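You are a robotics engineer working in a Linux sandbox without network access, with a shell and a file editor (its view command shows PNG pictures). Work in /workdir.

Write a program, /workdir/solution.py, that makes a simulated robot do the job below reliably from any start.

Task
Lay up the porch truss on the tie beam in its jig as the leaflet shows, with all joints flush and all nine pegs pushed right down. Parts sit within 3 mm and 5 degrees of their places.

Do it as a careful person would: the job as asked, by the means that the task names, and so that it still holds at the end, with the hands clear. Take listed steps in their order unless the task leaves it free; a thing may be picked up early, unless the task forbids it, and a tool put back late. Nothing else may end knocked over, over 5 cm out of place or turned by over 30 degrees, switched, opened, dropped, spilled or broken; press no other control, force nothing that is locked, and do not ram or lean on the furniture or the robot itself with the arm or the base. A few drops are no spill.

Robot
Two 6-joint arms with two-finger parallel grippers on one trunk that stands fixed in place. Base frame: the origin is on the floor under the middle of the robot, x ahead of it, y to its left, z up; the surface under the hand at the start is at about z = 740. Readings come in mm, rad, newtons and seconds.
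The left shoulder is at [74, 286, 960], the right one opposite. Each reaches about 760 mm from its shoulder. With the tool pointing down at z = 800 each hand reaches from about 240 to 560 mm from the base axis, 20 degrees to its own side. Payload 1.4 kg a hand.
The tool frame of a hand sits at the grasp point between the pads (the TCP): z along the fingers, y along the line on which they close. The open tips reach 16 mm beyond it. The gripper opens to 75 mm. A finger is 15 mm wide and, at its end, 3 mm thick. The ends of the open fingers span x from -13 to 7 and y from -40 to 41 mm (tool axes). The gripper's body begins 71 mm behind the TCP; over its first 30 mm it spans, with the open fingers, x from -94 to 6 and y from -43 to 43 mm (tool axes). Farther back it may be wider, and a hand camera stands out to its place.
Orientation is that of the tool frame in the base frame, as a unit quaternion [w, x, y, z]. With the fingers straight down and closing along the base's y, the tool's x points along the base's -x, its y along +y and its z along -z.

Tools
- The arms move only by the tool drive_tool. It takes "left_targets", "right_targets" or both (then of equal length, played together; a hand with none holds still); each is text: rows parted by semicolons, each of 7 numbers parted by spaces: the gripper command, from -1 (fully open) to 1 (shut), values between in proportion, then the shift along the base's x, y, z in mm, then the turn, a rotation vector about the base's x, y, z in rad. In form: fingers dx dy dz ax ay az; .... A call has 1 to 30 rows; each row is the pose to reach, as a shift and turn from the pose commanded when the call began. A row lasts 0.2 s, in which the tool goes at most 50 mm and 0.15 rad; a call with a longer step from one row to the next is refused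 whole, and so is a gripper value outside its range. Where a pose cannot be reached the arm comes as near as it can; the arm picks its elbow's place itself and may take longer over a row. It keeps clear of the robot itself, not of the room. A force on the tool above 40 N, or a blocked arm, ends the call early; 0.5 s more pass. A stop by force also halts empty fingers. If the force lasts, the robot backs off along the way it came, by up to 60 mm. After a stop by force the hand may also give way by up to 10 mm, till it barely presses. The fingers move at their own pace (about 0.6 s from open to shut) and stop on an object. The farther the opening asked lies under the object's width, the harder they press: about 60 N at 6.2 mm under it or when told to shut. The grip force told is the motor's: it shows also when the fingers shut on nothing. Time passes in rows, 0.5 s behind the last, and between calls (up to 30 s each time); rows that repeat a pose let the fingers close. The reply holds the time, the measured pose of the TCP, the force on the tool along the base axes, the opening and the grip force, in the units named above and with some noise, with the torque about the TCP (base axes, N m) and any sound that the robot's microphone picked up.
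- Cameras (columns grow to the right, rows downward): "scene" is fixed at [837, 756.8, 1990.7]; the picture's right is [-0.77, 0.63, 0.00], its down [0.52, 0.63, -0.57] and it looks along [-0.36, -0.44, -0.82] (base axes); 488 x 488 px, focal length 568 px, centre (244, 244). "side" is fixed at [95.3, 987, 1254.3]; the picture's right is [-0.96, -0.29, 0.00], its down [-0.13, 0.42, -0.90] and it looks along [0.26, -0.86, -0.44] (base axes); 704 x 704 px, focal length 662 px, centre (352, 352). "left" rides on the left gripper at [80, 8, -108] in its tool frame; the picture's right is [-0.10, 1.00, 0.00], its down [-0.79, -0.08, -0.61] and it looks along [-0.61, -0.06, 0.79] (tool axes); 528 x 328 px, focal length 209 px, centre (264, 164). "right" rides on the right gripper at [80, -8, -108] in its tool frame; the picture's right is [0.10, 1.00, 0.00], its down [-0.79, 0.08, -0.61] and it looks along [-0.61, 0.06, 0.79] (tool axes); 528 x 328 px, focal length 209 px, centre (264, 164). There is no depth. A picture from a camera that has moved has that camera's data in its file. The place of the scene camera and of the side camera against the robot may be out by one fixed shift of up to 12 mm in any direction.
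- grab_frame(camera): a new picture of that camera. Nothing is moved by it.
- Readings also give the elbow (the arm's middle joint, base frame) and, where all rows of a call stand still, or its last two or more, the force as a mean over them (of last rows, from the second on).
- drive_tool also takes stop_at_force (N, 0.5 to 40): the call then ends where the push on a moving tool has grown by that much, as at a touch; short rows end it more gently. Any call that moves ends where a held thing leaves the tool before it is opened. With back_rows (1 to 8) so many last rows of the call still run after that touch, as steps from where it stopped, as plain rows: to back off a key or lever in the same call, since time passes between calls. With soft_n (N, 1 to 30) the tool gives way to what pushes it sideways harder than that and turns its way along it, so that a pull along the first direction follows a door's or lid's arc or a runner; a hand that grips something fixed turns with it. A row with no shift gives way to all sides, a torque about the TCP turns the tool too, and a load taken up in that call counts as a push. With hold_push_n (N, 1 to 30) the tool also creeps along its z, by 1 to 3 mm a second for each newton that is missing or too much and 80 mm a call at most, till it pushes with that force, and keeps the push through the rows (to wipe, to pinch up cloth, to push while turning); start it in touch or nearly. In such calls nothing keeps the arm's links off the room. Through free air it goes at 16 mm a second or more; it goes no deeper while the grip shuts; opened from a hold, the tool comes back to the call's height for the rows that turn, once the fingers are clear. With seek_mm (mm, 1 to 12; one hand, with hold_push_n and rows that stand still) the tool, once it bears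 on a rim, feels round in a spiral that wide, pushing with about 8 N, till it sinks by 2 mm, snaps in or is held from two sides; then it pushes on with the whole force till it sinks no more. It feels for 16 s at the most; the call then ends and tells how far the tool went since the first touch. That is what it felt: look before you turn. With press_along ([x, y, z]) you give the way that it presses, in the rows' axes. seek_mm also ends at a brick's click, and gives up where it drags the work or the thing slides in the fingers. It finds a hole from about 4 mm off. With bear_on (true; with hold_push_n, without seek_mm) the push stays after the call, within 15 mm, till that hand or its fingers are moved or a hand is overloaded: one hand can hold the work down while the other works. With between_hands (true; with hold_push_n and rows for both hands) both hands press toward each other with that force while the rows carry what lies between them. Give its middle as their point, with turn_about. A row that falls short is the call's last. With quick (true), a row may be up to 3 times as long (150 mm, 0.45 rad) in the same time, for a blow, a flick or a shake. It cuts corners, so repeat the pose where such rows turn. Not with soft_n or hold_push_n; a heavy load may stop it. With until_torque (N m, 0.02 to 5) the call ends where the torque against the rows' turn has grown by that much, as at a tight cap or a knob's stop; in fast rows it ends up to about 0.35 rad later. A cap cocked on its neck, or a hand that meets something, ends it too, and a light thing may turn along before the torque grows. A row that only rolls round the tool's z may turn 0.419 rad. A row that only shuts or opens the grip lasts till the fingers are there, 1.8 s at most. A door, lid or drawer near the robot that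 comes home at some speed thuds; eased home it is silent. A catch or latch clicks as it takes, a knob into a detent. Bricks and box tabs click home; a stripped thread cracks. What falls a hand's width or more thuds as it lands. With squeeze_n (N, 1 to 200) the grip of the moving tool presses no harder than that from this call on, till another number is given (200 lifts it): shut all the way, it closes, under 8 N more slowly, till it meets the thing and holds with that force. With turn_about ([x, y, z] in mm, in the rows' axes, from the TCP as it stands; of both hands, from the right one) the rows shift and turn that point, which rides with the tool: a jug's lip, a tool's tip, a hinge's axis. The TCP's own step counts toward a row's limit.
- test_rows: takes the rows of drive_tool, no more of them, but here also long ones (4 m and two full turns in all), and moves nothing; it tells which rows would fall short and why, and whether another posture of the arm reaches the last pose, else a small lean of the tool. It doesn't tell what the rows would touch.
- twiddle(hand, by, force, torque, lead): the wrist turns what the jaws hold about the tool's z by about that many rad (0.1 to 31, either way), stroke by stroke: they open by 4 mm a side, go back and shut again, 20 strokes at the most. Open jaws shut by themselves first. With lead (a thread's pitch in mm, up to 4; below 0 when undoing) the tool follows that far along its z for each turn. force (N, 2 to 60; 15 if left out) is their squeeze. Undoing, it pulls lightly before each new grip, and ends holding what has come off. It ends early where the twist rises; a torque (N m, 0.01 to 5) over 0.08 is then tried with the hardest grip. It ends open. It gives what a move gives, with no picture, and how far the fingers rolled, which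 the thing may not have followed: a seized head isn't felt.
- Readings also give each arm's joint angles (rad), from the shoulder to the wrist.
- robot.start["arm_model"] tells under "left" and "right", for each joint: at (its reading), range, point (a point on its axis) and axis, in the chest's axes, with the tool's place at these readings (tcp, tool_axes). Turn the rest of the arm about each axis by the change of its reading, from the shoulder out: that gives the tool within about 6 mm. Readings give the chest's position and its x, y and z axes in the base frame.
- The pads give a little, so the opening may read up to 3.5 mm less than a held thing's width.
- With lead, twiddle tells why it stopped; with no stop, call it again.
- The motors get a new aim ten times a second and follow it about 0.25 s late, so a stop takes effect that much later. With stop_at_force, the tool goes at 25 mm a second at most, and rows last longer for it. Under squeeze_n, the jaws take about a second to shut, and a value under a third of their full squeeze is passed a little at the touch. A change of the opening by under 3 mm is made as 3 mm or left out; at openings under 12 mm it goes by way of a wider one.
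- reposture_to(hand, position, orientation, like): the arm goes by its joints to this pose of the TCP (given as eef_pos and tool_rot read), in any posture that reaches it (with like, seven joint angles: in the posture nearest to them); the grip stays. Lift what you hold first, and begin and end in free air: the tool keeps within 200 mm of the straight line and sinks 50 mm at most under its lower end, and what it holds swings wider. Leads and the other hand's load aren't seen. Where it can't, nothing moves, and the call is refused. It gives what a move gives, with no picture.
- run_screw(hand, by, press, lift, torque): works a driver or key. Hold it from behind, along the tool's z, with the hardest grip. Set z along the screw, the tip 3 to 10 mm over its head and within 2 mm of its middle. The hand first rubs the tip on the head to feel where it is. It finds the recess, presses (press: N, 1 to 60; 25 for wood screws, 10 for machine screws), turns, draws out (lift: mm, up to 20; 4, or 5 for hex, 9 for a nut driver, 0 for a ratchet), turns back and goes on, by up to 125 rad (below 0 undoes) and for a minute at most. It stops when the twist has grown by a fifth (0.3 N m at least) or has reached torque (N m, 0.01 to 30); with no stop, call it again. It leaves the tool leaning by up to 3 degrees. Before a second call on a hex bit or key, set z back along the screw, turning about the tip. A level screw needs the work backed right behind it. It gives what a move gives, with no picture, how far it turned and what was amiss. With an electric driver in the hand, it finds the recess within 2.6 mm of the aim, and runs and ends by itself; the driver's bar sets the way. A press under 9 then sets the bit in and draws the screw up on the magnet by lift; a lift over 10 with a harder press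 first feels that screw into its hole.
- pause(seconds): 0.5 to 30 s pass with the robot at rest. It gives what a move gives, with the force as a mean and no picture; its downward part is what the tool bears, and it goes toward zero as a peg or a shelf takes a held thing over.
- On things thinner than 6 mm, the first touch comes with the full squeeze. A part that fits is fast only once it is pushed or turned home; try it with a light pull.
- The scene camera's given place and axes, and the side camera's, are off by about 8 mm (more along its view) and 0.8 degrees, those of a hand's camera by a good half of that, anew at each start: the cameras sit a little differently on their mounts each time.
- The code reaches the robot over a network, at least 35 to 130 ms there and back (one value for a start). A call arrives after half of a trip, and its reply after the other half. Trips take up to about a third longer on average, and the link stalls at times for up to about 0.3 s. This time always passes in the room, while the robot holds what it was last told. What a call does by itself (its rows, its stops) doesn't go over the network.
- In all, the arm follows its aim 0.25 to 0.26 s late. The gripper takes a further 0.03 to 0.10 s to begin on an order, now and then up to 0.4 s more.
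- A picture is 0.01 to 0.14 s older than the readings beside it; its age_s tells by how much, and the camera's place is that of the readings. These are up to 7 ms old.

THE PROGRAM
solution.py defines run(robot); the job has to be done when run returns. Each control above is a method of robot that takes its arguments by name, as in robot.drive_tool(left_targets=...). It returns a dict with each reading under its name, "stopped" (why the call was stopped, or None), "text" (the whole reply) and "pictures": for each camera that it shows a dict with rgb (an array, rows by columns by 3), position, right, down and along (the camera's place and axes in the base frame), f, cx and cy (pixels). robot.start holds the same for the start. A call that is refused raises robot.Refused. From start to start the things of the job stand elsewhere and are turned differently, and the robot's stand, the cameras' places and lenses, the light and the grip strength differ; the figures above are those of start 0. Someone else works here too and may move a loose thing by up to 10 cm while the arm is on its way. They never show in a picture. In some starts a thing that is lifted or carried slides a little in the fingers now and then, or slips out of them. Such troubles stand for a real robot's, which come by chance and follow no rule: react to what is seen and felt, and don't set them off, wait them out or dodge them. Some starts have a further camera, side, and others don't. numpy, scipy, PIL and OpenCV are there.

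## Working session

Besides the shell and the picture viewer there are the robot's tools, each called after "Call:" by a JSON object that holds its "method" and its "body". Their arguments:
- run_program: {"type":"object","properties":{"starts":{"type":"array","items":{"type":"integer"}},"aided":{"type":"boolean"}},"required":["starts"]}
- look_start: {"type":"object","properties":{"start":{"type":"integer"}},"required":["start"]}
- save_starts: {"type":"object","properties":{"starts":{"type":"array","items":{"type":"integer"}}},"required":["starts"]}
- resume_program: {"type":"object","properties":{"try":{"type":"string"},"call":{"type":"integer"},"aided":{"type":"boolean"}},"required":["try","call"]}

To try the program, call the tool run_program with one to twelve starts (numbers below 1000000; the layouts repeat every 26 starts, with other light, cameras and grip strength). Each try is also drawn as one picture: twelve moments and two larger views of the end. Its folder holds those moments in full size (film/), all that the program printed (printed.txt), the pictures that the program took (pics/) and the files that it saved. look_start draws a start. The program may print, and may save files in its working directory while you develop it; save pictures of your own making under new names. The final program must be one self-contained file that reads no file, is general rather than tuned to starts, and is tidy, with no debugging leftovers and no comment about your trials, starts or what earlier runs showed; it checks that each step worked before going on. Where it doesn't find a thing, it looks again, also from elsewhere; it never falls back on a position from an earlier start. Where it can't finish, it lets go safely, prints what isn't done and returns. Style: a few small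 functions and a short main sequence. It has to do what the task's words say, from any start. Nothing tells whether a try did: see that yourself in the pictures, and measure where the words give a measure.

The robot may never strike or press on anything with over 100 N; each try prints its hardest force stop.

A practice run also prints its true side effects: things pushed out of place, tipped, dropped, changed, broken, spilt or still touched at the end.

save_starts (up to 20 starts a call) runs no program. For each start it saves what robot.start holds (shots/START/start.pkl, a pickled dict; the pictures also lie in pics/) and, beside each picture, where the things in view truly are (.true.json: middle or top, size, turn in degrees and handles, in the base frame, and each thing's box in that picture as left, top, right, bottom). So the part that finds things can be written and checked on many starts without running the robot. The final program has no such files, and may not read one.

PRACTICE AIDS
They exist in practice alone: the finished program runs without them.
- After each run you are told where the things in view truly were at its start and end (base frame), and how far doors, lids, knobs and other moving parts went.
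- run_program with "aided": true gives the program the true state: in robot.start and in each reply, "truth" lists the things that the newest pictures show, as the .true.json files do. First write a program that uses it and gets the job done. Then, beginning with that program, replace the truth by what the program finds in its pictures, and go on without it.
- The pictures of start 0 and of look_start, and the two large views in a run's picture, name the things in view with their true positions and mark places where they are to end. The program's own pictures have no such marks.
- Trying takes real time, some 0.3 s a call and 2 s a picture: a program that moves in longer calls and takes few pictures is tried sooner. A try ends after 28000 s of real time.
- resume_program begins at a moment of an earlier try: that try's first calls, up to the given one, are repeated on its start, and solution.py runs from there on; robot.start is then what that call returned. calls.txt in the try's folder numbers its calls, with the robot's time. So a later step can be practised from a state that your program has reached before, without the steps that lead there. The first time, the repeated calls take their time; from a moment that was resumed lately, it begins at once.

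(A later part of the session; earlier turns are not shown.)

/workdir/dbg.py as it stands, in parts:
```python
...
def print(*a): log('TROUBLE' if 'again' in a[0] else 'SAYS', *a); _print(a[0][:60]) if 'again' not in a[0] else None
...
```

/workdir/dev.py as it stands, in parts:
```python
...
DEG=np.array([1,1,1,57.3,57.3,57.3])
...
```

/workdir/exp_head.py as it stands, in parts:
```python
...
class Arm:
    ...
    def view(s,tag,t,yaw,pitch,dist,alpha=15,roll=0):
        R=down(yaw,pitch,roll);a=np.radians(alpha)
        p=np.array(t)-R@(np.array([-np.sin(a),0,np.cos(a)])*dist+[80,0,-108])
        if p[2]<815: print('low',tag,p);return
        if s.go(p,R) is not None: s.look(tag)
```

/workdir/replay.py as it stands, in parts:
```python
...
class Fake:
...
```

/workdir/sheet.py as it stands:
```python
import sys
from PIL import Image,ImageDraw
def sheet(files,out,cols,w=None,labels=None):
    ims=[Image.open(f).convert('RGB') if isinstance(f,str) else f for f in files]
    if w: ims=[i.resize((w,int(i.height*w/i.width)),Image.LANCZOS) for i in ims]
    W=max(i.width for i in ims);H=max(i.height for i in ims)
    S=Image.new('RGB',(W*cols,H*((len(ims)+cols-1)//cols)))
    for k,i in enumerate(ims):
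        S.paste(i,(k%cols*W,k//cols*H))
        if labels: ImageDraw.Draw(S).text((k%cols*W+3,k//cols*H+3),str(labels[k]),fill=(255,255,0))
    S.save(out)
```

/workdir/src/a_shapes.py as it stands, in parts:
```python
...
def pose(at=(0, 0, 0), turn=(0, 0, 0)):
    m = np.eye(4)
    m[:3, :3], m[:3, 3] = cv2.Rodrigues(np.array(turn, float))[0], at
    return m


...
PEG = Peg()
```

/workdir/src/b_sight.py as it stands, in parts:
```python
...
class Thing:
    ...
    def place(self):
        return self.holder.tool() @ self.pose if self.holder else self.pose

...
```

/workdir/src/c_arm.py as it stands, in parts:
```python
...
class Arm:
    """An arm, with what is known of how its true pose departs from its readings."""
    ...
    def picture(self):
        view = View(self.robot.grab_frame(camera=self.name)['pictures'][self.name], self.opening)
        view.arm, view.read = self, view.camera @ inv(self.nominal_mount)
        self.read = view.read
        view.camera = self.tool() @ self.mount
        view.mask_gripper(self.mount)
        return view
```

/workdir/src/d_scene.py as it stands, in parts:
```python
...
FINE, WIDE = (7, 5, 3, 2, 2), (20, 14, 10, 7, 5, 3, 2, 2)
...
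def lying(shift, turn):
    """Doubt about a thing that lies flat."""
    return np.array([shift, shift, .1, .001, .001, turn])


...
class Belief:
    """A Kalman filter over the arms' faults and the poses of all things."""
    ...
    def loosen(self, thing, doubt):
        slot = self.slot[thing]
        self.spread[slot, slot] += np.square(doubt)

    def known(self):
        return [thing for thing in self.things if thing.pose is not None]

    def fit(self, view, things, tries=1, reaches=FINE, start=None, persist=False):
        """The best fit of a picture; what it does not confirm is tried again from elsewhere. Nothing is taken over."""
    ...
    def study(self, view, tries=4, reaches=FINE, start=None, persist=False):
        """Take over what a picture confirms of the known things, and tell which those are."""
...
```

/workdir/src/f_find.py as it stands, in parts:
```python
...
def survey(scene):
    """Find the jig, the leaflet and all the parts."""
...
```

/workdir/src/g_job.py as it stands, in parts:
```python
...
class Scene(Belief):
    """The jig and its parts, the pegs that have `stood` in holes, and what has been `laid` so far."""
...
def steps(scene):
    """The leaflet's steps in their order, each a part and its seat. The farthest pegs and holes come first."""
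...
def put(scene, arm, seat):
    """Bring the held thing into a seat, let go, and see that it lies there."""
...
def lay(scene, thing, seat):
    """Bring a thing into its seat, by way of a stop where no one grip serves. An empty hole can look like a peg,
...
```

View /workdir/v/rack148.png

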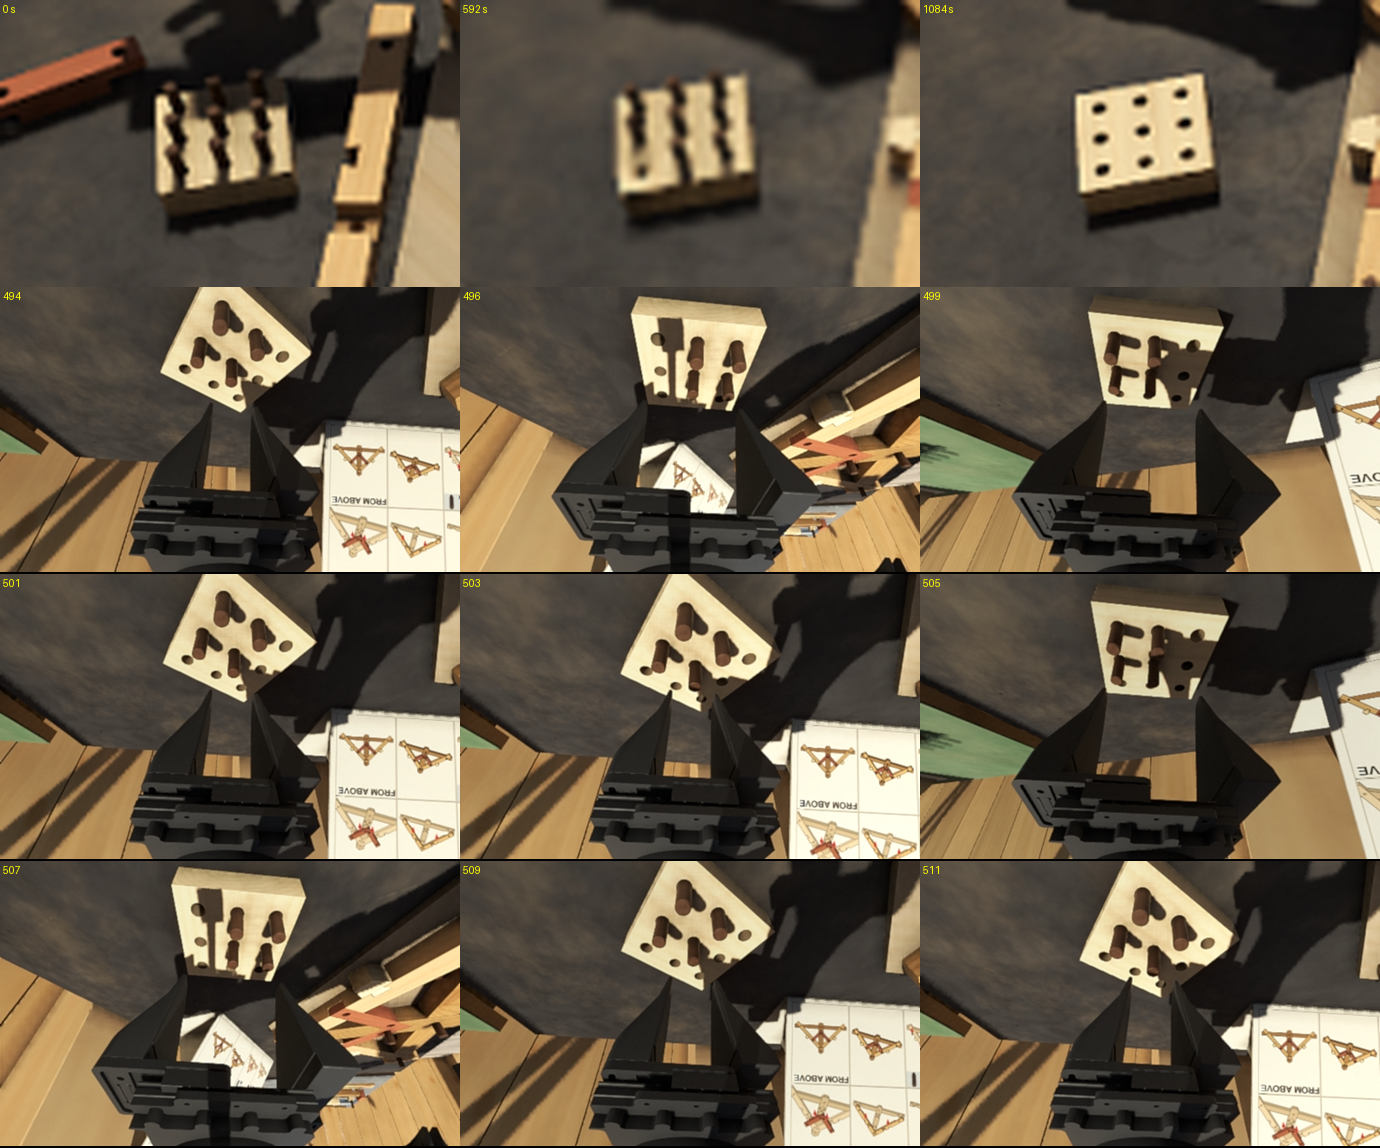

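```bash
cd /workdir && cat replay.py dev.py | head -80; cat dbg.py | head -120; tail -40 runs/029_start124/log.txt | cut -c1-250
```

```text
from dev import *
import re
def log(*a): 
    if VERB: print(*[round(float(v),2) if isinstance(v,(float,np.floating)) else v for v in a])
import dev; VERB=0
def pic(f):
    d=json.load(open(f[:-4]+'.json')); d['rgb']=np.array(Image.open(f).convert('RGB')); return d
class Fake:
    def __init__(s,run):
        st=pickle.load(open('/workdir/shots/%d/start.pkl'%(int(run.split('start')[1])%26),'rb'));s.q={}
        for a in('left','right'):
            fs=sorted(glob.glob(f'{run}/pics/*_{a}.png'),key=lambda f:int(os.path.basename(f).split('_')[0]));s.q[a]=fs[1:]
        s.start=st;s.last={}
    def grab_frame(s,camera):
        if s.q[camera]: s.last[camera]=s.q[camera].pop(0)
        return dict(pictures={camera:pic(s.last[camera])})
    def drive_tool(s,**k): return dict(s.start,stopped=None)
def truth(run):
    n=int(run.split('start')[1])%26
    T={}
    for f in glob.glob(f'/workdir/shots/{n}/pics/*.true.json'):
        j=json.load(open(f))
        for t in (j if isinstance(j,list) else j['things']): T[json.dumps(t['centre'])]=t
    return list(T.values())
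import pickle,json,time,glob,sys,numpy as np
from PIL import Image
from sheet import sheet
import os
exec(''.join(open(f).read() for f in sorted(glob.glob('/workdir/src/[a-z]_*.py'))),globals())
np.set_printoptions(precision=2,suppress=True,linewidth=200)
DEG=np.array([1,1,1,57.3,57.3,57.3])
exec(open('/workdir/dbgtools.py').read(),globals())
class Rb: pass
new_scene = Scene
def heading(m): return np.arctan2(m[1, 0], m[0, 0])


# ---- dev only
import sys, pickle, time, json, traceback
from PIL import Image
np.set_printoptions(precision=2, suppress=True, linewidth=200)
DEG = np.array([1, 1, 1, 57.3, 57.3, 57.3])
exec(open('/workdir/dbgtools.py').read(), globals())
STATE = dict(calls=0, pics=0, t0=time.time(), file=None, reply=None)
def log(*a):
    if STATE['file'] is None: STATE['file'] = open('log.txt', 'w')
    STATE['file'].write(' '.join(str(round(float(v), 2) if isinstance(v, (float, np.floating)) else v) for v in (f"[{STATE['calls']}]", *a)) + '\n'); STATE['file'].flush()
_print = print
def print(*a): log('TROUBLE' if 'again' in a[0] else 'SAYS', *a); _print(a[0][:60]) if 'again' not in a[0] else None
class Spy:
    def __init__(s, robot): s.r = robot; s.start = robot.start; s.Refused = robot.Refused
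    def __getattr__(s, n):
        def call(**k):
            r = getattr(s.r, n)(**k); STATE['calls'] += 1; STATE['reply'] = r
            if 'truth' in r: STATE['truth'] = r['truth']
            if n != 'grab_frame' and (r.get('stopped') or 'reach' in r['text']): log('!!', r.get('stopped'), [l[:200] for l in r['text'].split('\n') if not l.startswith(('left_', 'right_', 'chest', 'time'))])
            return r
        return call
def wrap(owner, name):
    def deco(new):
        space = globals() if owner is None else None
        old = space[name] if space else getattr(owner, name)
        f = lambda *a, **k: new(old, *a, **k)
        space.__setitem__(name, f) if space else setattr(owner, name, f)
    return deco
def heading(m): return np.arctan2(m[1, 0], m[0, 0])
@wrap(Arm, 'note')
def _(old, self, reply): old(self, reply); self.force = np.array(reply[self.name + '_ft_force'])
@wrap(Belief, 'accept')
def _(old, self, arm, fit): self.last = fit; return old(self, arm, fit)
@wrap(Belief, 'study')
def _(old, self, view, *a, **k):
    if hasattr(view, 'n') and a[:1] == (16,): log('  wide look')
    out = old(self, view, *a, **k); f = self.last
    if not hasattr(view, 'n'): view.n = STATE['pics']; STATE['pics'] += 1
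    pickle.dump((cv2.imencode('.jpg', np.round((np.clip(view.image, 0, 255) * 16) ** (1 / 1.5)).astype('u1'), [1, 96])[1], cv2.imencode('.png', view.free)[1], view.focal, view.centre, f.camera,
                 [(self.things.index(t), m, t in out) for t, m in f.places.items()]), open(f'view{view.n:03d}.pkl', 'wb'))
    return out
@wrap(Seat, '__init__')
def _(old, self, place, strokes, at=(0, 0), direction=0., *a, **k): old(self, place, strokes, at, direction, *a, **k); self.frame = pose((*at, 0), UP * direction)
@wrap(Grip, '__init__')
def _(old, self, *a): old(self, *a); self.lean, self.roll = a[-2:]
@wrap(None, 'search')
def _(old, scene, *a):
    r = old(scene, *a)
    log('  search', r[1] and r[1].name, r[0], *((apply(r[2], r[1].shape.middle).round(), np.degrees(heading(r[2])).round(), r[2][2, :3], 'pic', STATE['pics'] - 1) if r[1] else ())); return r
@wrap(None, 'plan')
def _(old, scene, thing, seat):
    grip, stop = old(scene, thing, seat); log('==', thing.name, grip.arm.name, grip.width, grip.lean, grip.roll, stop is seat, stop.place()[:3, 3]); return grip, stop
@wrap(None, 'take')
def _(old, scene, thing, grip): old(scene, thing, grip); STATE['held'] = thing.pose; log('closed', grip.arm.opening)
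@wrap(None, 'close_in')
def _(old, scene, arm, thing, aim, heights):
    old(scene, arm, thing, aim, heights)
    log('  off', step_to(aim(), arm.tool()) * DEG, 's', scene.last.support.get(thing), *(('slid', step_to(STATE['held'], thing.pose, np.zeros(3)) * DEG) if thing.holder else ()), 'pic', STATE['pics'] - 1)
def in_seat(seat, place, turn=np.eye(4)):
    return step_to(np.eye(4), inv(seat.place() @ seat.frame) @ place @ inv(turn) @ seat.frame) * DEG
@wrap(None, 'make_strokes')
def _(old, scene, arm, seat, aim, bias):
    f = lambda v: ' '.join(f'{x:5.1f}' for x in v); strokes = iter(seat.strokes[1:]); thing = arm.load
    turn = inv(seat.place()) @ aim(np.eye(4)) @ thing.pose
    def move(tool, pace, trim):
        r = Arm.move(arm, tool, pace, trim)
        if pace < .2: log(f'   want {f(in_seat(seat, seat.place() @ next(strokes)))} | read {f(in_seat(seat, thing.place(), turn))} | F {f(arm.force)}')
        return r
    arm.move = move
    try: ok = old(scene, arm, seat, aim, bias)
    finally: del arm.move
    if not ok: log('STUCK')
    return ok
@wrap(None, 'is_there')
def _(old, scene, arm, thing):
    n, was = STATE['pics'], thing.pose; r = old(scene, arm, thing)
    log('SITS', r, scene.last.support.get(thing), step_to(was, thing.pose, thing.middle()) * DEG, *(['looked again'] if STATE['pics'] > n + 1 else [])); return r
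@wrap(None, 'survey')
def _(old, scene): STATE['scene'] = scene; old(scene); save(scene, 0)
@wrap(None, 'lay')
def _(old, scene, thing, seat):
    if thing not in scene.laid: old(scene, thing, seat); save(scene, len(scene.laid))
def save(scene, name):
    T, H = scene.things, scene.holes + scene.rack_holes
    pickle.dump(dict(arms=[{k: getattr(a, k) for k in ('nominal_mount', 'mount', 'faults', 'play', 'grip', 'aim')} for a in scene.arms], spread=scene.spread, leaflet=scene.leaflet,
                     things=[t.pose for t in T], calls=STATE['calls'], stood={T.index(t): H.index(v) for t, v in scene.stood.items()}, laid=[T.index(t) for t in scene.laid],
                     views=[{k: getattr(a.open_view, k) for k in ('free', 'focal', 'centre')} for a in scene.arms]), open(f'ck_{name}.pkl', 'wb'))
    log('CHECKPOINT', name, int(time.time() - STATE['t0']))
def restore(robot, path):
    d = pickle.load(open(path, 'rb')); STATE['calls'] = d['calls']
    st = pickle.load(open('/workdir/shots/0/start.pkl', 'rb')); st.update({k: v for k, v in robot.start.items() if k != 'pictures'}); robot.start = st
    STATE['scene'] = scene = Scene(robot); T, H = scene.things, scene.holes + scene.rack_holes
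    for a, v, w in zip(scene.arms, d['arms'], d['views']):
        a.__dict__.update(v); a.open_view = View.__new__(View); a.open_view.__dict__.update(w)
    for t, m in zip(T, d['things']): t.pose = m
    scene.spread, scene.leaflet = d['spread'], d['leaflet']
    scene.stood = {T[k]: H[v] for k, v in d['stood'].items()}; scene.laid = [T[k] for k in d['laid']]
    return scene
experiment = run
def run(robot):
    try: experiment(Spy(robot))
    except Exception: log(' '.join(f'{f.name}:{f.lineno}' for f in traceback.extract_tb(sys.exc_info()[2]) if f.name not in ('_', '<lambda>')), repr(sys.exc_info()[1])); _print(traceback.format_exc()[-90:])
    log('real seconds', time.time() - STATE['t0'])
[404] SITS True None [0. 0. 0. 0. 0. 0.]
[404] CHECKPOINT 12 1312
[404] == peg right 12 0.15 0 True [357.44 -76.4  749.  ]
[410]   off [-0.23 -0.71  1.43 -0.17 -0.3   0.03] s 0.61 pic 130
[411] closed 10.5
[418]   off [ 0.36  0.54 -0.47 -0.03  0.51 -0.19] s 0.77 slid [-0.97  0.34  1.07 -0.01  0.25 -0.01] pic 133
[419]    want   0.0   0.0  20.0   0.0   0.0   0.0 | read   0.1   0.8  19.9  -0.2   0.2   0.0 | F  -1.6  -1.2   1.3
[420]    want   0.0   0.0   8.0   0.0   0.0   0.0 | read  -0.7   1.1   8.1  -0.2   0.2   0.0 | F  -0.7  -0.5   1.1
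[421]    want   0.0   0.0  -3.0   0.0   0.0   0.0 | read   0.4   0.8  -0.8  -0.1  -0.3   0.1 | F   4.0   2.0   5.8
[424] SITS True 0.7 [-0.5   0.78 -0.65 -0.14 -0.06  0.  ]
[424] CHECKPOINT 13 1350
[424] == peg right 12 0.3 0 True [506.51 -76.06 749.  ]
[430]   off [-0.52 -0.07 -0.67 -0.12  0.1   0.04] s 0.58 pic 137
[431] closed 10.8
[438]   off [-0.76  0.62  0.85  0.13  0.08  0.27] s 0.66 slid [ 0.28 -0.06 -0.05 -0.13 -0.8   0.05] pic 140
[439]    want   0.0   0.0  20.0   0.0   0.0   0.0 | read  -0.0  -0.6  19.8  -0.0   0.2   0.3 | F  -7.5  -4.4  -0.7
[440]    want   0.0   0.0   8.0   0.0   0.0   0.0 | read  -0.8  -0.3   7.7   0.1   0.0   0.3 | F   0.5  -0.5   1.3
[441]    want   0.0   0.0  -3.0   0.0   0.0   0.0 | read  -0.1  -0.2  -1.0  -0.1   0.1   0.3 | F   0.6  -0.6   6.0
[444] SITS True 0.73 [ 0.01 -0.21 -0.25 -0.01 -0.11 -0.  ]
[444] CHECKPOINT 14 1400
[444] == peg right 12 0 0 True [ 431.61 -151.03  749.  ]
[451]   off [ 0.84  0.32  1.01 -0.15 -0.56 -0.06] s 0.61 pic 144
[452] closed 10.5
[461]   off [-0.15  0.22  1.81  0.02 -0.15  0.04] s 0.63 slid [ 0.2  -0.16  0.92 -0.15 -0.25 -0.01] pic 147
[462]    want   0.0   0.0  20.0   0.0   0.0   0.0 | read   0.3   0.2  20.7  -0.1  -0.1   0.0 | F  -0.3  -0.1   1.8
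[463]    want   0.0   0.0   8.0   0.0   0.0   0.0 | read   0.2  -0.4   8.2  -0.0  -0.0  -0.1 | F  -0.4   0.4   1.8
[464]    want   0.0   0.0  -3.0   0.0   0.0   0.0 | read   0.6  -0.9  -2.1  -0.2  -0.1   0.0 | F   2.5   2.6   6.7
[467] SITS True 0.79 [ 0.72 -0.25 -0.37  0.03  0.06 -0.  ]
[467] CHECKPOINT 15 1452
[467] == peg right 12 0 0 True [ 290.39 -291.67  749.  ]
[473]   off [ 0.23  0.5   1.31  0.15  0.13 -0.34] s 0.68 pic 151
[474] closed 10.5
[481]   off [-0.06  0.23  0.25 -0.07  0.42 -0.49] s 0.73 slid [ 0.09  0.    0.87 -0.1   0.23  0.01] pic 154
[482]    want   0.0   0.0  20.0   0.0   0.0   0.0 | read  -0.3   0.1  20.1  -0.1   0.2  -0.4 | F  -0.3   0.5   2.6
[483]    want   0.0   0.0   8.0   0.0   0.0   0.0 | read  -0.3   0.3   8.3  -0.1   0.2  -0.5 | F  -0.3  -0.8   1.7
[484]    want   0.0   0.0  -3.0   0.0   0.0   0.0 | read  -1.0  -0.9  -0.3  -0.2   0.2  -0.7 | F  -1.6   0.8   8.3
[487] SITS True 0.7 [-0.24  0.37 -0.12 -0.04 -0.02  0.  ]
[487] CHECKPOINT 16 1487
[487] SAYS The truss is laid up and pegged.
[488] real seconds 1490.1
```

```bash
cd /workdir && cat > t31.py <<'E'
import replay,dev; from replay import *
dev.travel=lambda *a:None
run='runs/033_start148'
rb=Fake(run); sc=Scene(rb); survey(sc)
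arm=sc.arms[1]
for t in sc.parts[:7]: t.pose=None
order=sorted(sc.pegs, key=lambda peg: -min(norm(peg.pose[:2, 3] - a.base[:2]) for a in sc.arms))
for p in order[:5]: p.pose=None; sc.stood.pop(p)
for n in (494,496,499,501,503,505,507,509,511,513):
    rb.q['right']=[f'{run}/pics/{n}_right.png']
    arm.opening=75 if n in (496,499,505,507) else 34
    v=arm.picture()
    f=sc.fit(v,sc.known(),8,WIDE)
    print(n,[(t.name,round(s,2),f.count[t]) for t,s in f.support.items()])
    sc.study(v)
E
timeout 550 python t31.py; grep -h "TROUBLE" runs/02[3-9]_*/log.txt | sed 's/^\[[0-9]*\]//' | cut -c1-90 | sort | uniq -c | sort -rn
```

```text
494 [('jig', np.float64(0.68), 141), ('peg rack', np.float64(0.71), 159), ('peg', np.float64(0.8), 60), ('peg', np.float64(0.84), 60), ('peg', np.float64(0.74), 60), ('peg', np.float64(0.85), 60)]
496 [('jig', np.float64(0.34), 446), ('peg rack', np.float64(0.94), 239), ('peg', np.float64(0.72), 60), ('peg', np.float64(0.69), 60), ('peg', np.float64(0.74), 60), ('peg', np.float64(0.83), 60)]
499 [('peg rack', np.float64(0.77), 237), ('peg', np.float64(0.44), 60), ('peg', np.float64(0.74), 60), ('peg', np.float64(0.66), 60), ('peg', np.float64(0.76), 60)]
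501 [('jig', np.float64(0.82), 133), ('peg rack', np.float64(0.63), 156), ('peg', np.float64(0.74), 60), ('peg', np.float64(0.81), 60), ('peg', np.float64(0.81), 60), ('peg', np.float64(0.86), 60)]
503 [('jig', np.float64(0.82), 141), ('peg rack', np.float64(0.84), 150), ('peg', np.float64(0.67), 60), ('peg', np.float64(0.8), 60), ('peg', np.float64(0.73), 60), ('peg', np.float64(0.87), 60)]
505 [('peg rack', np.float64(0.77), 236), ('peg', np.float64(0.58), 60), ('peg', np.float64(0.74), 60), ('peg', np.float64(0.64), 60), ('peg', np.float64(0.79), 60)]
507 [('jig', np.float64(0.35), 458), ('peg rack', np.float64(0.94), 241), ('peg', np.float64(0.74), 60), ('peg', np.float64(0.7), 60), ('peg', np.float64(0.69), 60), ('peg', np.float64(0.81), 60)]
509 [('jig', np.float64(0.77), 144), ('peg rack', np.float64(0.86), 154), ('peg', np.float64(0.78), 60), ('peg', np.float64(0.82), 60), ('peg', np.float64(0.77), 60), ('peg', np.float64(0.86), 60)]
511 [('jig', np.float64(0.84), 136), ('peg rack', np.float64(0.75), 150), ('peg', np.float64(0.67), 60), ('peg', np.float64(0.81), 60), ('peg', np.float64(0.8), 60), ('peg', np.float64(0.88), 60)]
513 [('jig', np.float64(0.35), 26), ('peg rack', np.float64(0.84), 149), ('peg', np.float64(0.61), 60), ('peg', np.float64(0.79), 54), ('peg', np.float64(0.77), 57), ('peg', np.float64(0.86), 60)]
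     17  TROUBLE Trying again, as there is no way to bring the peg to its place.
      5  TROUBLE Trying again, as the left arm was stopped: mimic: it left the fingers.
      3  TROUBLE Trying again, as the right arm was stopped: mimic: it left the fingers.
      2  TROUBLE the king post is not where it was [75.0, 75.0]
      1  TROUBLE the left rafter does not go in [37.6, 75.0]
      1  TROUBLE Trying again, as the right arm was stopped: stopped in row 3 (right hand): the he
      1  TROUBLE Trying again, as the peg rack is not where it was.
      1  TROUBLE Trying again, as the peg is not where it was.
      1  TROUBLE Trying again, as the peg does not go in.
      1  TROUBLE Trying again, as the left strut is not where it was.
      1  TROUBLE Trying again, as the left arm was stopped: stopped in row 5 (left hand): the held
      1  TROUBLE Trying again, as the king post is not where it was.
```

```bash
cd /workdir && cat dbgtools.py; cat > t31.py <<'E'
import replay,dev,copy; from replay import *
dev.travel=lambda *a:None
run='runs/033_start148'
rb=Fake(run); sc=Scene(rb); survey(sc)
arm=sc.arms[1]
st=steps(sc)
for k in range(12):
    t,seat=next(st)
    sc.put(t,seat.place(),(1,1,1,.01,.01,.015)); sc.laid.append(t)
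    if t.shape is PEG: sc.stood[t]=seat
for n in (482,484,486,492,494,496,499,501,503,505,507,509,511,513):
    rb.q['right']=[f'{run}/pics/{n}_right.png']
    arm.opening=75 if n in (496,499,505,507) else 34 if n>490 else 11
    v=arm.picture()
    for r in (FINE,WIDE):
        f=sc.fit(v,sc.known(),4,r)
        print(n,len(r),round(f.score),f.change[:6]*DEG,[(t.name[:9],round(float(s),2),f.count[t]) for t,s in f.support.items() if t.shape is not PEG])
    sc.study(v)
E
timeout 550 python t31.py
```

```text
def truth_places(truth):
    "poses of the parts from a truth list (dev only)"
    out={}
    sel=lambda n:[t for t in truth if n in t['name']]
    def P(t):
        m=pose(t['centre'],UP*np.radians(t['yaw']));return m
    fr=dict(post=pose((119,0,15)))
    for m,s in((1,'L'),(-1,'R')):
        x,y=on_rafter((-52+343.8)/2,0);fr['rafter'+s]=pose((x,y*m,15),UP*m*np.pi*.75)
        t=(-15+.5+178/R2+19)/2;fr['strut'+s]=pose((52+t/R2,m*t/R2,15),UP*m*np.pi/4)
    for t in sel('post'): out['post']=P(t)@inv(fr['post'])
    for k in('rafter','strut'):
        for t,s in zip(sel(k),'LR'): out[k+s]=P(t)@inv(fr[k+s])
    for i,t in enumerate(sel('cleat')): out['cleat%d'%i]=P(t)@pose((0,-6,-15),UP*np.pi/2)
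    pg=sel('peg')
    if len(pg)==9: c=np.mean([t['centre'] for t in pg],0);out['rack']=pose((c[0],c[1],740),UP*np.radians(pg[0]['yaw']))
    return out
def overlay(view,camera,places,z=2,only=None):
    im=cv2.resize((255*(np.clip(view.image,0,255)/255)**.48).astype('u1'),None,fx=z,fy=z,interpolation=cv2.INTER_CUBIC)
    for t,(p,tg) in visible_edges(view,camera,only or list(places),places).items():
        seen=inv(camera)@places[t];d,w,_=view.match(apply(seen,p),tg@seen[:3,:3].T,2)
        for q,dd,ww in zip(view.project(apply(seen,p)),d,w):
            cv2.circle(im,tuple(((q*z-.5)*16).astype(int)),7*z,(0,200,0) if ww>0 and abs(dd)<.8 else (255,0,255),-1,cv2.LINE_AA,4)
    return Image.fromarray(im)
482 5 552 [ 1.35 -2.75 -1.07 -0.45 -0.08 -0.33] [('jig', 0.69, 216), ('king post', 0.74, 351), ('left raft', 0.77, 292), ('right raf', 0.94, 56), ('left stru', 0.81, 188), ('right str', 0.72, 117), ('cleat', 0.68, 59)]
482 8 551 [ 1.35 -2.74 -1.08 -0.45 -0.08 -0.33] [('jig', 0.69, 217), ('king post', 0.74, 351), ('left raft', 0.76, 298), ('right raf', 0.94, 56), ('left stru', 0.75, 192), ('right str', 0.71, 117), ('cleat', 0.68, 59)]
484 5 512 [ 0.91 -2.26 -0.71 -0.42 -0.13 -0.31] [('jig', 0.6, 193), ('king post', 0.76, 344), ('left raft', 0.79, 266), ('right raf', 0.98, 43), ('left stru', 0.78, 175), ('right str', 0.79, 106), ('cleat', 0.66, 59)]
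484 8 513 [ 0.91 -2.24 -0.71 -0.43 -0.13 -0.31] [('jig', 0.6, 194), ('king post', 0.76, 344), ('left raft', 0.78, 266), ('right raf', 0.98, 43), ('left stru', 0.78, 175), ('right str', 0.8, 106), ('cleat', 0.66, 59)]
486 5 519 [ 0.82 -2.06 -0.91 -0.39 -0.1  -0.28] [('jig', 0.7, 180), ('king post', 0.76, 338), ('left raft', 0.79, 247), ('right raf', 0.98, 37), ('left stru', 0.8, 170), ('right str', 0.78, 115), ('cleat', 0.63, 59)]
486 8 519 [ 0.82 -2.06 -0.91 -0.39 -0.1  -0.28] [('jig', 0.7, 180), ('king post', 0.76, 338), ('left raft', 0.79, 247), ('right raf', 0.98, 37), ('left stru', 0.8, 170), ('right str', 0.79, 114), ('cleat', 0.63, 59)]
492 5 591 [ 0.02 -1.63 -1.73 -0.47 -0.03 -0.15] [('jig', 0.71, 296), ('king post', 0.73, 339), ('left raft', 0.81, 303), ('right raf', 0.98, 33), ('left stru', 0.79, 171), ('right str', 0.74, 117), ('cleat', 0.61, 37)]
492 8 591 [ 0.02 -1.63 -1.73 -0.47 -0.03 -0.15] [('jig', 0.71, 296), ('king post', 0.73, 339), ('left raft', 0.8, 304), ('right raf', 0.98, 33), ('left stru', 0.79, 171), ('right str', 0.74, 117), ('cleat', 0.61, 37)]
494 5 242 [-0.52  0.95 -0.83  0.21  0.37  0.28] [('jig', 0.79, 133), ('peg rack', 0.71, 159), ('king post', 0.76, 41)]
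494 8 241 [-0.51  0.94 -0.84  0.21  0.37  0.28] [('jig', 0.79, 133), ('peg rack', 0.71, 159), ('king post', 0.76, 41)]
496 5 597 [-0.38  0.6  -0.8  -0.11  0.3   0.18] [('jig', 0.56, 304), ('peg rack', 0.93, 239), ('king post', 0.5, 202), ('right raf', 0.78, 236), ('left stru', 0.26, 102), ('right str', 0.69, 218), ('cleat', 0.63, 115)]
496 8 596 [-0.38  0.6  -0.8  -0.11  0.3   0.18] [('jig', 0.57, 304), ('peg rack', 0.93, 239), ('king post', 0.5, 202), ('right raf', 0.78, 236), ('left stru', 0.26, 103), ('right str', 0.69, 218), ('cleat', 0.63, 115)]
499 5 190 [ 0.04 -0.9  -0.77  0.15  0.31 -0.17] [('peg rack', 0.77, 237)]
499 8 190 [ 0.04 -0.9  -0.77  0.15  0.31 -0.17] [('peg rack', 0.77, 237)]
501 5 223 [-0.71  0.81 -0.83  0.13  0.3   0.21] [('jig', 0.81, 133), ('peg rack', 0.62, 156), ('king post', 0.68, 18)]
501 8 223 [-0.71  0.81 -0.83  0.13  0.3   0.21] [('jig', 0.81, 133), ('peg rack', 0.62, 156), ('king post', 0.68, 18)]
503 5 227 [-0.78  0.68 -1.06  0.1   0.32  0.24] [('jig', 0.82, 141), ('peg rack', 0.84, 150)]
503 8 227 [-0.78  0.68 -1.06  0.1   0.32  0.24] [('jig', 0.82, 141), ('peg rack', 0.84, 150)]
505 5 190 [-0.27 -1.03 -1.56  0.1   0.31 -0.17] [('peg rack', 0.77, 236)]
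505 8 190 [-0.27 -1.03 -1.56  0.1   0.31 -0.17] [('peg rack', 0.77, 236)]
507 5 622 [-0.2   0.66 -0.72 -0.09  0.26  0.16] [('jig', 0.54, 314), ('peg rack', 0.93, 241), ('king post', 0.54, 205), ('right raf', 0.79, 246), ('left stru', 0.3, 104), ('right str', 0.71, 220), ('cleat', 0.71, 115)]
507 8 622 [-0.2   0.66 -0.72 -0.09  0.26  0.16] [('jig', 0.54, 314), ('peg rack', 0.93, 241), ('king post', 0.53, 205), ('right raf', 0.79, 246), ('left stru', 0.29, 104), ('right str', 0.7, 220), ('cleat', 0.71, 115)]
509 5 251 [-0.15 -1.38 -0.58  0.16  0.27 -0.03] [('jig', 0.81, 138), ('peg rack', 0.86, 154), ('king post', 0.76, 32)]
509 8 251 [-0.15 -1.39 -0.58  0.16  0.27 -0.03] [('jig', 0.81, 138), ('peg rack', 0.86, 154), ('king post', 0.76, 32)]
511 5 226 [-0.14 -1.22 -0.5   0.12  0.2   0.01] [('jig', 0.83, 136), ('peg rack', 0.76, 150)]
511 8 226 [-0.14 -1.22 -0.51  0.12  0.2   0.01] [('jig', 0.83, 136), ('peg rack', 0.76, 150)]
513 5 164 [-0.74  0.28 -0.44  0.12  0.18  0.04] [('jig', 0.63, 45), ('peg rack', 0.84, 147)]
513 8 153 [-0.75  0.27 -0.44  0.11  0.18  0.02] [('jig', 0.36, 26), ('peg rack', 0.84, 149)]
```

```bash
cd /workdir && cat > t32.py <<'E'
# whole-run offline replay from the saved pictures
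import replay,dev,copy; from replay import *
run=sys.argv[1]; lo,hi=int(sys.argv[2]),int(sys.argv[3])
rb=Fake(run); sc=Scene(rb)
def send(arm,readings):
    if arm.grip>0: arm.opening=float(arm.grip)
def shuts(arm,w): arm.grip=0; arm.opening=w-(1.4 if w==12 else .5); return True
def trav(scene,arm,goal,grip): arm.grip=grip; send(arm,None)
Arm.send=send; Arm.shuts_on=shuts; dev.travel=trav; Arm.move=lambda *a,**k:None
num=lambda f:int(os.path.basename(f).split('_')[0])
def strokes(scene,arm,seat,aim,bias):
    for thing in scene.laid: scene.loosen(thing, lying(.7, .008))
    return num(rb.q[arm.name][0])-num(rb.last[arm.name])==len(seat.strokes)+2
dev.make_strokes=strokes
_f=Belief.fit
def fit(self,view,*a,**k):
    f=_f(self,view,*a,**k); n=num(rb.last[view.arm.name])
    if lo<=n<=hi and self.probe not in f.things: print(n,a[1:2],round(f.score),f.change[:6]*DEG,[(t.name[:9],round(float(s),2),f.count[t]) for t,s in f.support.items()],flush=True)
    if n>hi: sys.exit()
    return f
Belief.fit=fit
survey(sc)
for t,seat in steps(sc):
    lay(sc,t,seat); print('laid',t.name,[num(f) for f in rb.last.values()],flush=True)
E
timeout 570 python t32.py runs/033_start148 490 515
```

```text
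Trying again, as the king post does not go in.
Trying again, as the king post does not go in.
Trying again, as the king post cannot be put in as it is held.
Trying again, as there is no place to set the king post down.
Trying again, as there is no place to set the king post down.
Trying again, as there is no place to set the king post down.
Trying again, as there is no place to set the king post down.
Trying again, as there is no place to set the king post down.
Trying again, as there is no place to set the king post down.
Trying again, as there is no place to set the king post down.Traceback (most recent call last):
  File "/workdir/t32.py", line 24, in <module>
    lay(sc,t,seat); print('laid',t.name,[num(f) for f in rb.last.values()],flush=True)
    ~~~^^^^^^^^^^^
  File "<string>", line 1274, in lay
dev.Failure: the king post could not be laid
```

```bash
cd /workdir && ls runs/033_start148/pics | grep png | sed 's/_left.png/L/;s/_right.png/R/' | tr '\n' ' '; echo; awk '{printf "%s", ($4=="grab_frame")?"P":"."}' runs/033_start148/calls.txt
```

```text
000L 000R 000_scene.png 000_side.png 002L 004L 007L 009L 012L 014L 017L 019L 022L 024L 027L 029L 032R 034R 036R 039R 041R 043R 046R 048R 051R 053R 056R 058R 061R 065R 068R 071R 076L 078L 081L 087L 089L 091L 102L 105L 107L 109L 113L 116L 118L 131L 137R 139R 142R 146R 148R 150R 164R 167R 170R 172R 177R 180R 182R 186R 192L 194L 196L 201L 204L 206L 217L 222R 224R 226R 232R 234R 236R 248R 254L 256L 258L 263L 265L 267L 275L 278L 280L 282L 287L 289L 291L 300L 306R 309R 311R 316R 318R 320R 326R 331L 333L 335L 339L 341L 343L 350L 354R 356R 358R 363R 366R 368R 374R 378L 380L 382L 388L 390L 392L 398L 403R 405R 407R 413R 415R 417R 423R 425R 427R 429R 434R 436R 438R 444R 448L 451L 453L 457L 459L 461L 467L 472R 474R 476R 482R 484R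 486R 492R 494R 496R 499R 501R 503R 505R 507R 509R 511R 513R 518R 520R 522R 528R 530R 532R 534R 538R 540R 542R 548R 554L 556L 558L 562L 564L 566L 572L 577R 579R 582R 588R 590R 592R 598R 600R 602R 604R 609R 612R 614R 620R 
.P.P.P.P.P.P.P.P.P.P.P.P.P.P.P.P.P.P.P.P.P.P.P.P.P..P.P.P...P.P.P....P.P.P.........P.P.P.P...P.P.P...........P....P.P.P...P.P.P...........P..P.P.P....P.P.P...P....P.P.P....P.P.P..........P...P.P.P....P.P.P..........P.....P.P.P...P.P.P.......P.P.P.P....P.P.P.......P.....P.P.P....P.P.P.....P...P.P.P...P.P.P.....P...P.P.P....P.P.P.....P...P.P.P....P.P.P.....P....P.P.P....P.P.P.....P.P.P.P...P.P.P.....P...P.P.P...P.P.P.....P....P.P.P....P.P.P.....P.P.P.P.P.P.P.P.P.P.P...P.P.P.....P.P.P.P...P.P.P.....P....P.P.P...P.P.P.....P....P.P.P.....P.P.P.....P.P.P.P....P.P.P.....P.
```

```bash
cd /workdir && sed -i 's/    return num(rb.q.*/    return True/' t32.py && timeout 570 python t32.py runs/033_start148 490 515 | cut -c1-330
```

```text
laid king post [102, 71]
laid left rafter [131, 71]
laid right rafter [131, 164]
laid left strut [217, 186]
laid right strut [217, 248]
laid cleat [275, 248]
laid cleat [300, 248]
laid peg [350, 326]
laid peg [398, 374]
laid peg [398, 423]
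laid peg [467, 444]
492 (4,) 589 [-0.05 -0.71 -1.3  -0.2  -0.01 -0.08] [('jig', 0.72, 286), ('king post', 0.73, 339), ('left raft', 0.81, 305), ('right raf', 0.97, 42), ('left stru', 0.8, 167), ('right str', 0.66, 122), ('cleat', 0.67, 40), ('peg', 0.84, 21), ('peg', 0.52, 52), ('peg', 0.72, 52), ('peg', 0.81, 52), ('peg', 0.79, 13)]
492 (1,) 580 [-0.06 -0.72 -1.31 -0.2  -0.01 -0.08] [('jig', 0.73, 287), ('king post', 0.73, 339), ('left raft', 0.8, 306), ('right raf', 0.97, 42), ('left stru', 0.8, 174), ('right str', 0.67, 122), ('cleat', 0.68, 40), ('peg', 0.84, 20), ('peg', 0.72, 52), ('peg', 0.81, 52), ('peg', 0.79, 13)]
laid peg [467, 492]
494 (4,) 228 [ 0.04  3.02 -0.54  0.03  0.04  0.39] [('jig', 0.83, 133), ('peg rack', 0.5, 158), ('king post', 0.79, 42), ('peg', 0.84, 60), ('peg', 0.85, 60), ('peg', 0.74, 60), ('peg', 0.86, 60)]
494 (1,) 180 [-1.18  1.46  0.52 -0.    0.06  0.3 ] [('jig', 0.83, 133), ('king post', 0.78, 41), ('peg', 0.83, 60), ('peg', 0.86, 60), ('peg', 0.75, 60), ('peg', 0.87, 60)]
494 (16,) 232 [-0.91  1.46 -0.11  0.1   0.15  0.3 ] [('jig', 0.83, 134), ('peg rack', 0.49, 158), ('king post', 0.78, 41), ('peg', 0.83, 60), ('peg', 0.85, 60), ('peg', 0.74, 60), ('peg', 0.87, 60)]
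494 (1,) 179 [-1.18  1.37  0.55 -0.    0.06  0.3 ] [('jig', 0.83, 134), ('king post', 0.78, 41), ('peg', 0.83, 60), ('peg', 0.86, 60), ('peg', 0.72, 60), ('peg', 0.87, 60)]
Trying again, as the peg rack is not where it was.
496 (8,) 414 [-0.91 -0.62  0.91 -0.15  0.01  0.01] [('jig', 0.57, 297), ('king post', 0.5, 202), ('right raf', 0.8, 235), ('left stru', 0.26, 99), ('right str', 0.73, 233), ('cleat', 0.62, 116), ('peg', 0.8, 52), ('peg', 0.79, 52)]
496 (1,) 361 [-0.91 -0.59  0.79 -0.14  0.03  0.01] [('jig', 0.56, 297), ('right raf', 0.8, 236), ('right str', 0.73, 234), ('cleat', 0.63, 115), ('peg', 0.78, 52), ('peg', 0.79, 52)]
499 (8,) 0 [0. 0. 0. 0. 0. 0.] []
501 (4,) 225 [-0.62  1.25 -0.84  0.15  0.18  0.25] [('jig', 0.81, 132), ('peg rack', 0.63, 156), ('king post', 0.69, 17), ('peg', 0.79, 60), ('peg', 0.8, 60), ('peg', 0.81, 60), ('peg', 0.86, 60)]
503 (4,) 229 [-1.1   0.3  -0.91  0.19  0.23  0.27] [('jig', 0.81, 142), ('peg rack', 0.83, 150), ('peg', 0.72, 60), ('peg', 0.79, 60), ('peg', 0.74, 60), ('peg', 0.88, 60)]
505 (4,) 190 [-0.57 -1.28 -1.36  0.01  0.31 -0.05] [('peg rack', 0.8, 227), ('peg', 0.51, 60), ('peg', 0.74, 60), ('peg', 0.64, 60), ('peg', 0.79, 60)]
505 (1,) 170 [-0.58 -1.27 -1.39  0.02  0.31 -0.05] [('peg rack', 0.8, 227), ('peg', 0.73, 60), ('peg', 0.62, 60), ('peg', 0.79, 60)]
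507 (4,) 536 [-0.5   0.62 -0.63 -0.    0.15  0.07] [('jig', 0.51, 352), ('peg rack', 0.94, 235), ('king post', 0.36, 285), ('left raft', 0.07, 109), ('right raf', 0.55, 371), ('left stru', 0.32, 119), ('right str', 0.73, 234), ('cleat', 0.69, 115), ('peg', 0.83, 52), ('peg', 0.84, 52), ('peg', 0.41, 74), ('peg', 0.73, 60), ('peg
507 (1,) 452 [-0.42  0.55 -0.7   0.01  0.2   0.1 ] [('peg rack', 0.94, 235), ('right raf', 0.55, 371), ('right str', 0.73, 234), ('cleat', 0.7, 115), ('peg', 0.81, 52), ('peg', 0.82, 52), ('peg', 0.73, 60), ('peg', 0.7, 60), ('peg', 0.83, 60)]
509 (4,) 201 [ 0.39  0.17 -0.76  0.09  0.04  0.02] [('jig', 0.82, 138), ('peg rack', 0.47, 146), ('king post', 0.78, 31), ('peg', 0.44, 60), ('peg', 0.82, 60), ('peg', 0.8, 60), ('peg', 0.85, 60)]
509 (1,) 149 [-0.41 -0.91  0.63 -0.04 -0.03  0.01] [('jig', 0.82, 138), ('king post', 0.78, 31), ('peg', 0.83, 60), ('peg', 0.78, 60), ('peg', 0.86, 60)]
511 (4,) 207 [ 0.29 -0.2  -0.6   0.11  0.02  0.03] [('jig', 0.84, 136), ('peg rack', 0.54, 143), ('peg', 0.78, 42), ('peg', 0.79, 60), ('peg', 0.82, 60), ('peg', 0.87, 60)]
513 (4,) 123 [ 0.36  1.48 -1.54 -0.37 -0.07  0.06] [('jig', 0.04, 14), ('peg rack', 0.79, 150), ('peg', 0.75, 55), ('peg', 0.77, 57), ('peg', 0.82, 60)]
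513 (1,) 128 [ 0.36  1.46 -1.54 -0.38 -0.07  0.03] [('peg rack', 0.79, 149), ('peg', 0.75, 55), ('peg', 0.77, 57), ('peg', 0.81, 60)]
laid peg [467, 513]
```

```bash
cd /workdir && for r in 032_start145 033_start149 032_start162; do echo $r; ls runs/$r/pics | grep png | sed 's/_left.png/L/;s/_right.png/R/' | tail -n +29 | head -62 | tr '\n' ' '; echo; awk '{printf "%s", ($4=="grab_frame")?"P":"."}' runs/$r/calls.txt | cut -c49-; done
```

```text
032_start145
063R 067R 071R 074R 079L 083L 087L 089L 091L 096L 098L 100L 104L 110R 113R 115R 119R 122R 124R 135R 137R 139R 141R 153L 155L 161R 163R 165R 170R 172R 174R 187R 189R 191R 193R 198R 200R 202R 215R 217R 219R 221R 227R 229R 231R 243R 246R 248R 250R 256R 258R 260R 271R 276L 278L 280L 284L 286L 288L 297L 299L 301L 
P.P..P..P.P...P..P..P.P.P...P.P.P...P....P.P.P...P.P.P.........P.P.P.P.........P.P....P.P.P...P.P.P...........P.P.P.P...P.P.P...........P.P.P.P....P.P.P..........P..P.P.P....P.P.P..........P...P.P.P...P.P.P.......P.P.P.P...P.P.P...P....P.P.P...P.P.P.......P..P.P.P....P.P.P.....P..P.P.P....P.P.P.....P.P.P.P....P.P.P.....P..P.P.P....P.P.P.....P.P.P.P....P.P.P.....P.P.P.P...P.P.P.....P.P.P.P...P.P.P.....P.P.P.P...P.P.P.....P.P.P.P...P.P.P.....P..
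033_start149
064R 068R 071R 075R 080L 083L 086L 088L 090L 098L 101L 104L 106L 108L 114L 116L 118L 129L 131L 134L 136L 140L 142L 144L 158L 163R 166R 168R 172R 174R 176R 189R 192R 194R 196R 201R 203R 206R 217R 221R 223R 225R 230R 232R 235R 246R 252L 254L 256L 260L 263L 265L 273L 277L 279L 281L 286L 288L 290L 294L 300R 302R 
P..P..P.P..P...P.P.P.P.P......P.P.P.P.P....P.P.P.........P.P.P.P...P.P.P...........P....P.P.P...P.P.P...........P.P.P.P....P.P.P..........P..P.P.P....P.P.P..........P....P.P.P...P.P.P.......P..P.P.P....P.P.P...P....P.P.P...P.P.P.......P.P.P.P....P.P.P.....P..P.P.P....P.P.P.....P.....P.P.P...P.P.P.....P.P.P.P....P.P.P.....P.P.P.P....P.P.P.....P.P.P.P...P.P.P.....P.P.P.P....P.P.P.....P.P.P.P....P.P.P.....P..P.P.P....P.P.P.....P..
032_start162
064R 068R 071R 075R 080L 084L 086L 089L 091L 093L 099L 101L 103L 114L 117L 119L 121L 129L 131L 134L 136L 138L 147L 149L 152L 154L 156L 160L 162L 164L 177L 182R 184R 186R 190R 193R 195R 207R 210R 212R 214R 221R 223R 225R 230R 235L 237L 239L 247L 249L 251L 263L 267R 269R 271R 277R 279R 281R 292R 296L 298L 300L 
P..P..P.P..P...P..P.P.P.P.P....P.P.P.........P.P.P.P......P.P.P.P.P.......P.P.P.P.P...P.P.P...........P...P.P.P...P.P.P...........P.P.P.P......P.P.P...P....P.P.P......P.P.P..........P...P.P.P....P.P.P..........P..P.P.P....P.P.P...P..P.P.P...P.P.P.......P.P.P.P...P.P.P...P....P.P.P...P.P.P.......P.P.P.P....P.P.P.....P..P.P.P...P.P.P.....P..P.P.P...P.P.P.....P.P.P.P...P.P.P....PP.P.P.....P.P.P.P....P.P.P.....P..P.P.P....P.P.P.....P.P.P.P...P.P.P.....P.P.P.P...P.P.P.....P.P.P.P...P.P.P.....P..
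```

```bash
cd /workdir && rm -rf runs/032_start*/pics runs/032_start*/film runs/033_start149/pics runs/033_start149/film; cmp solution.py old/solution_032.py && du -sh .
```

```text
805M	.
```

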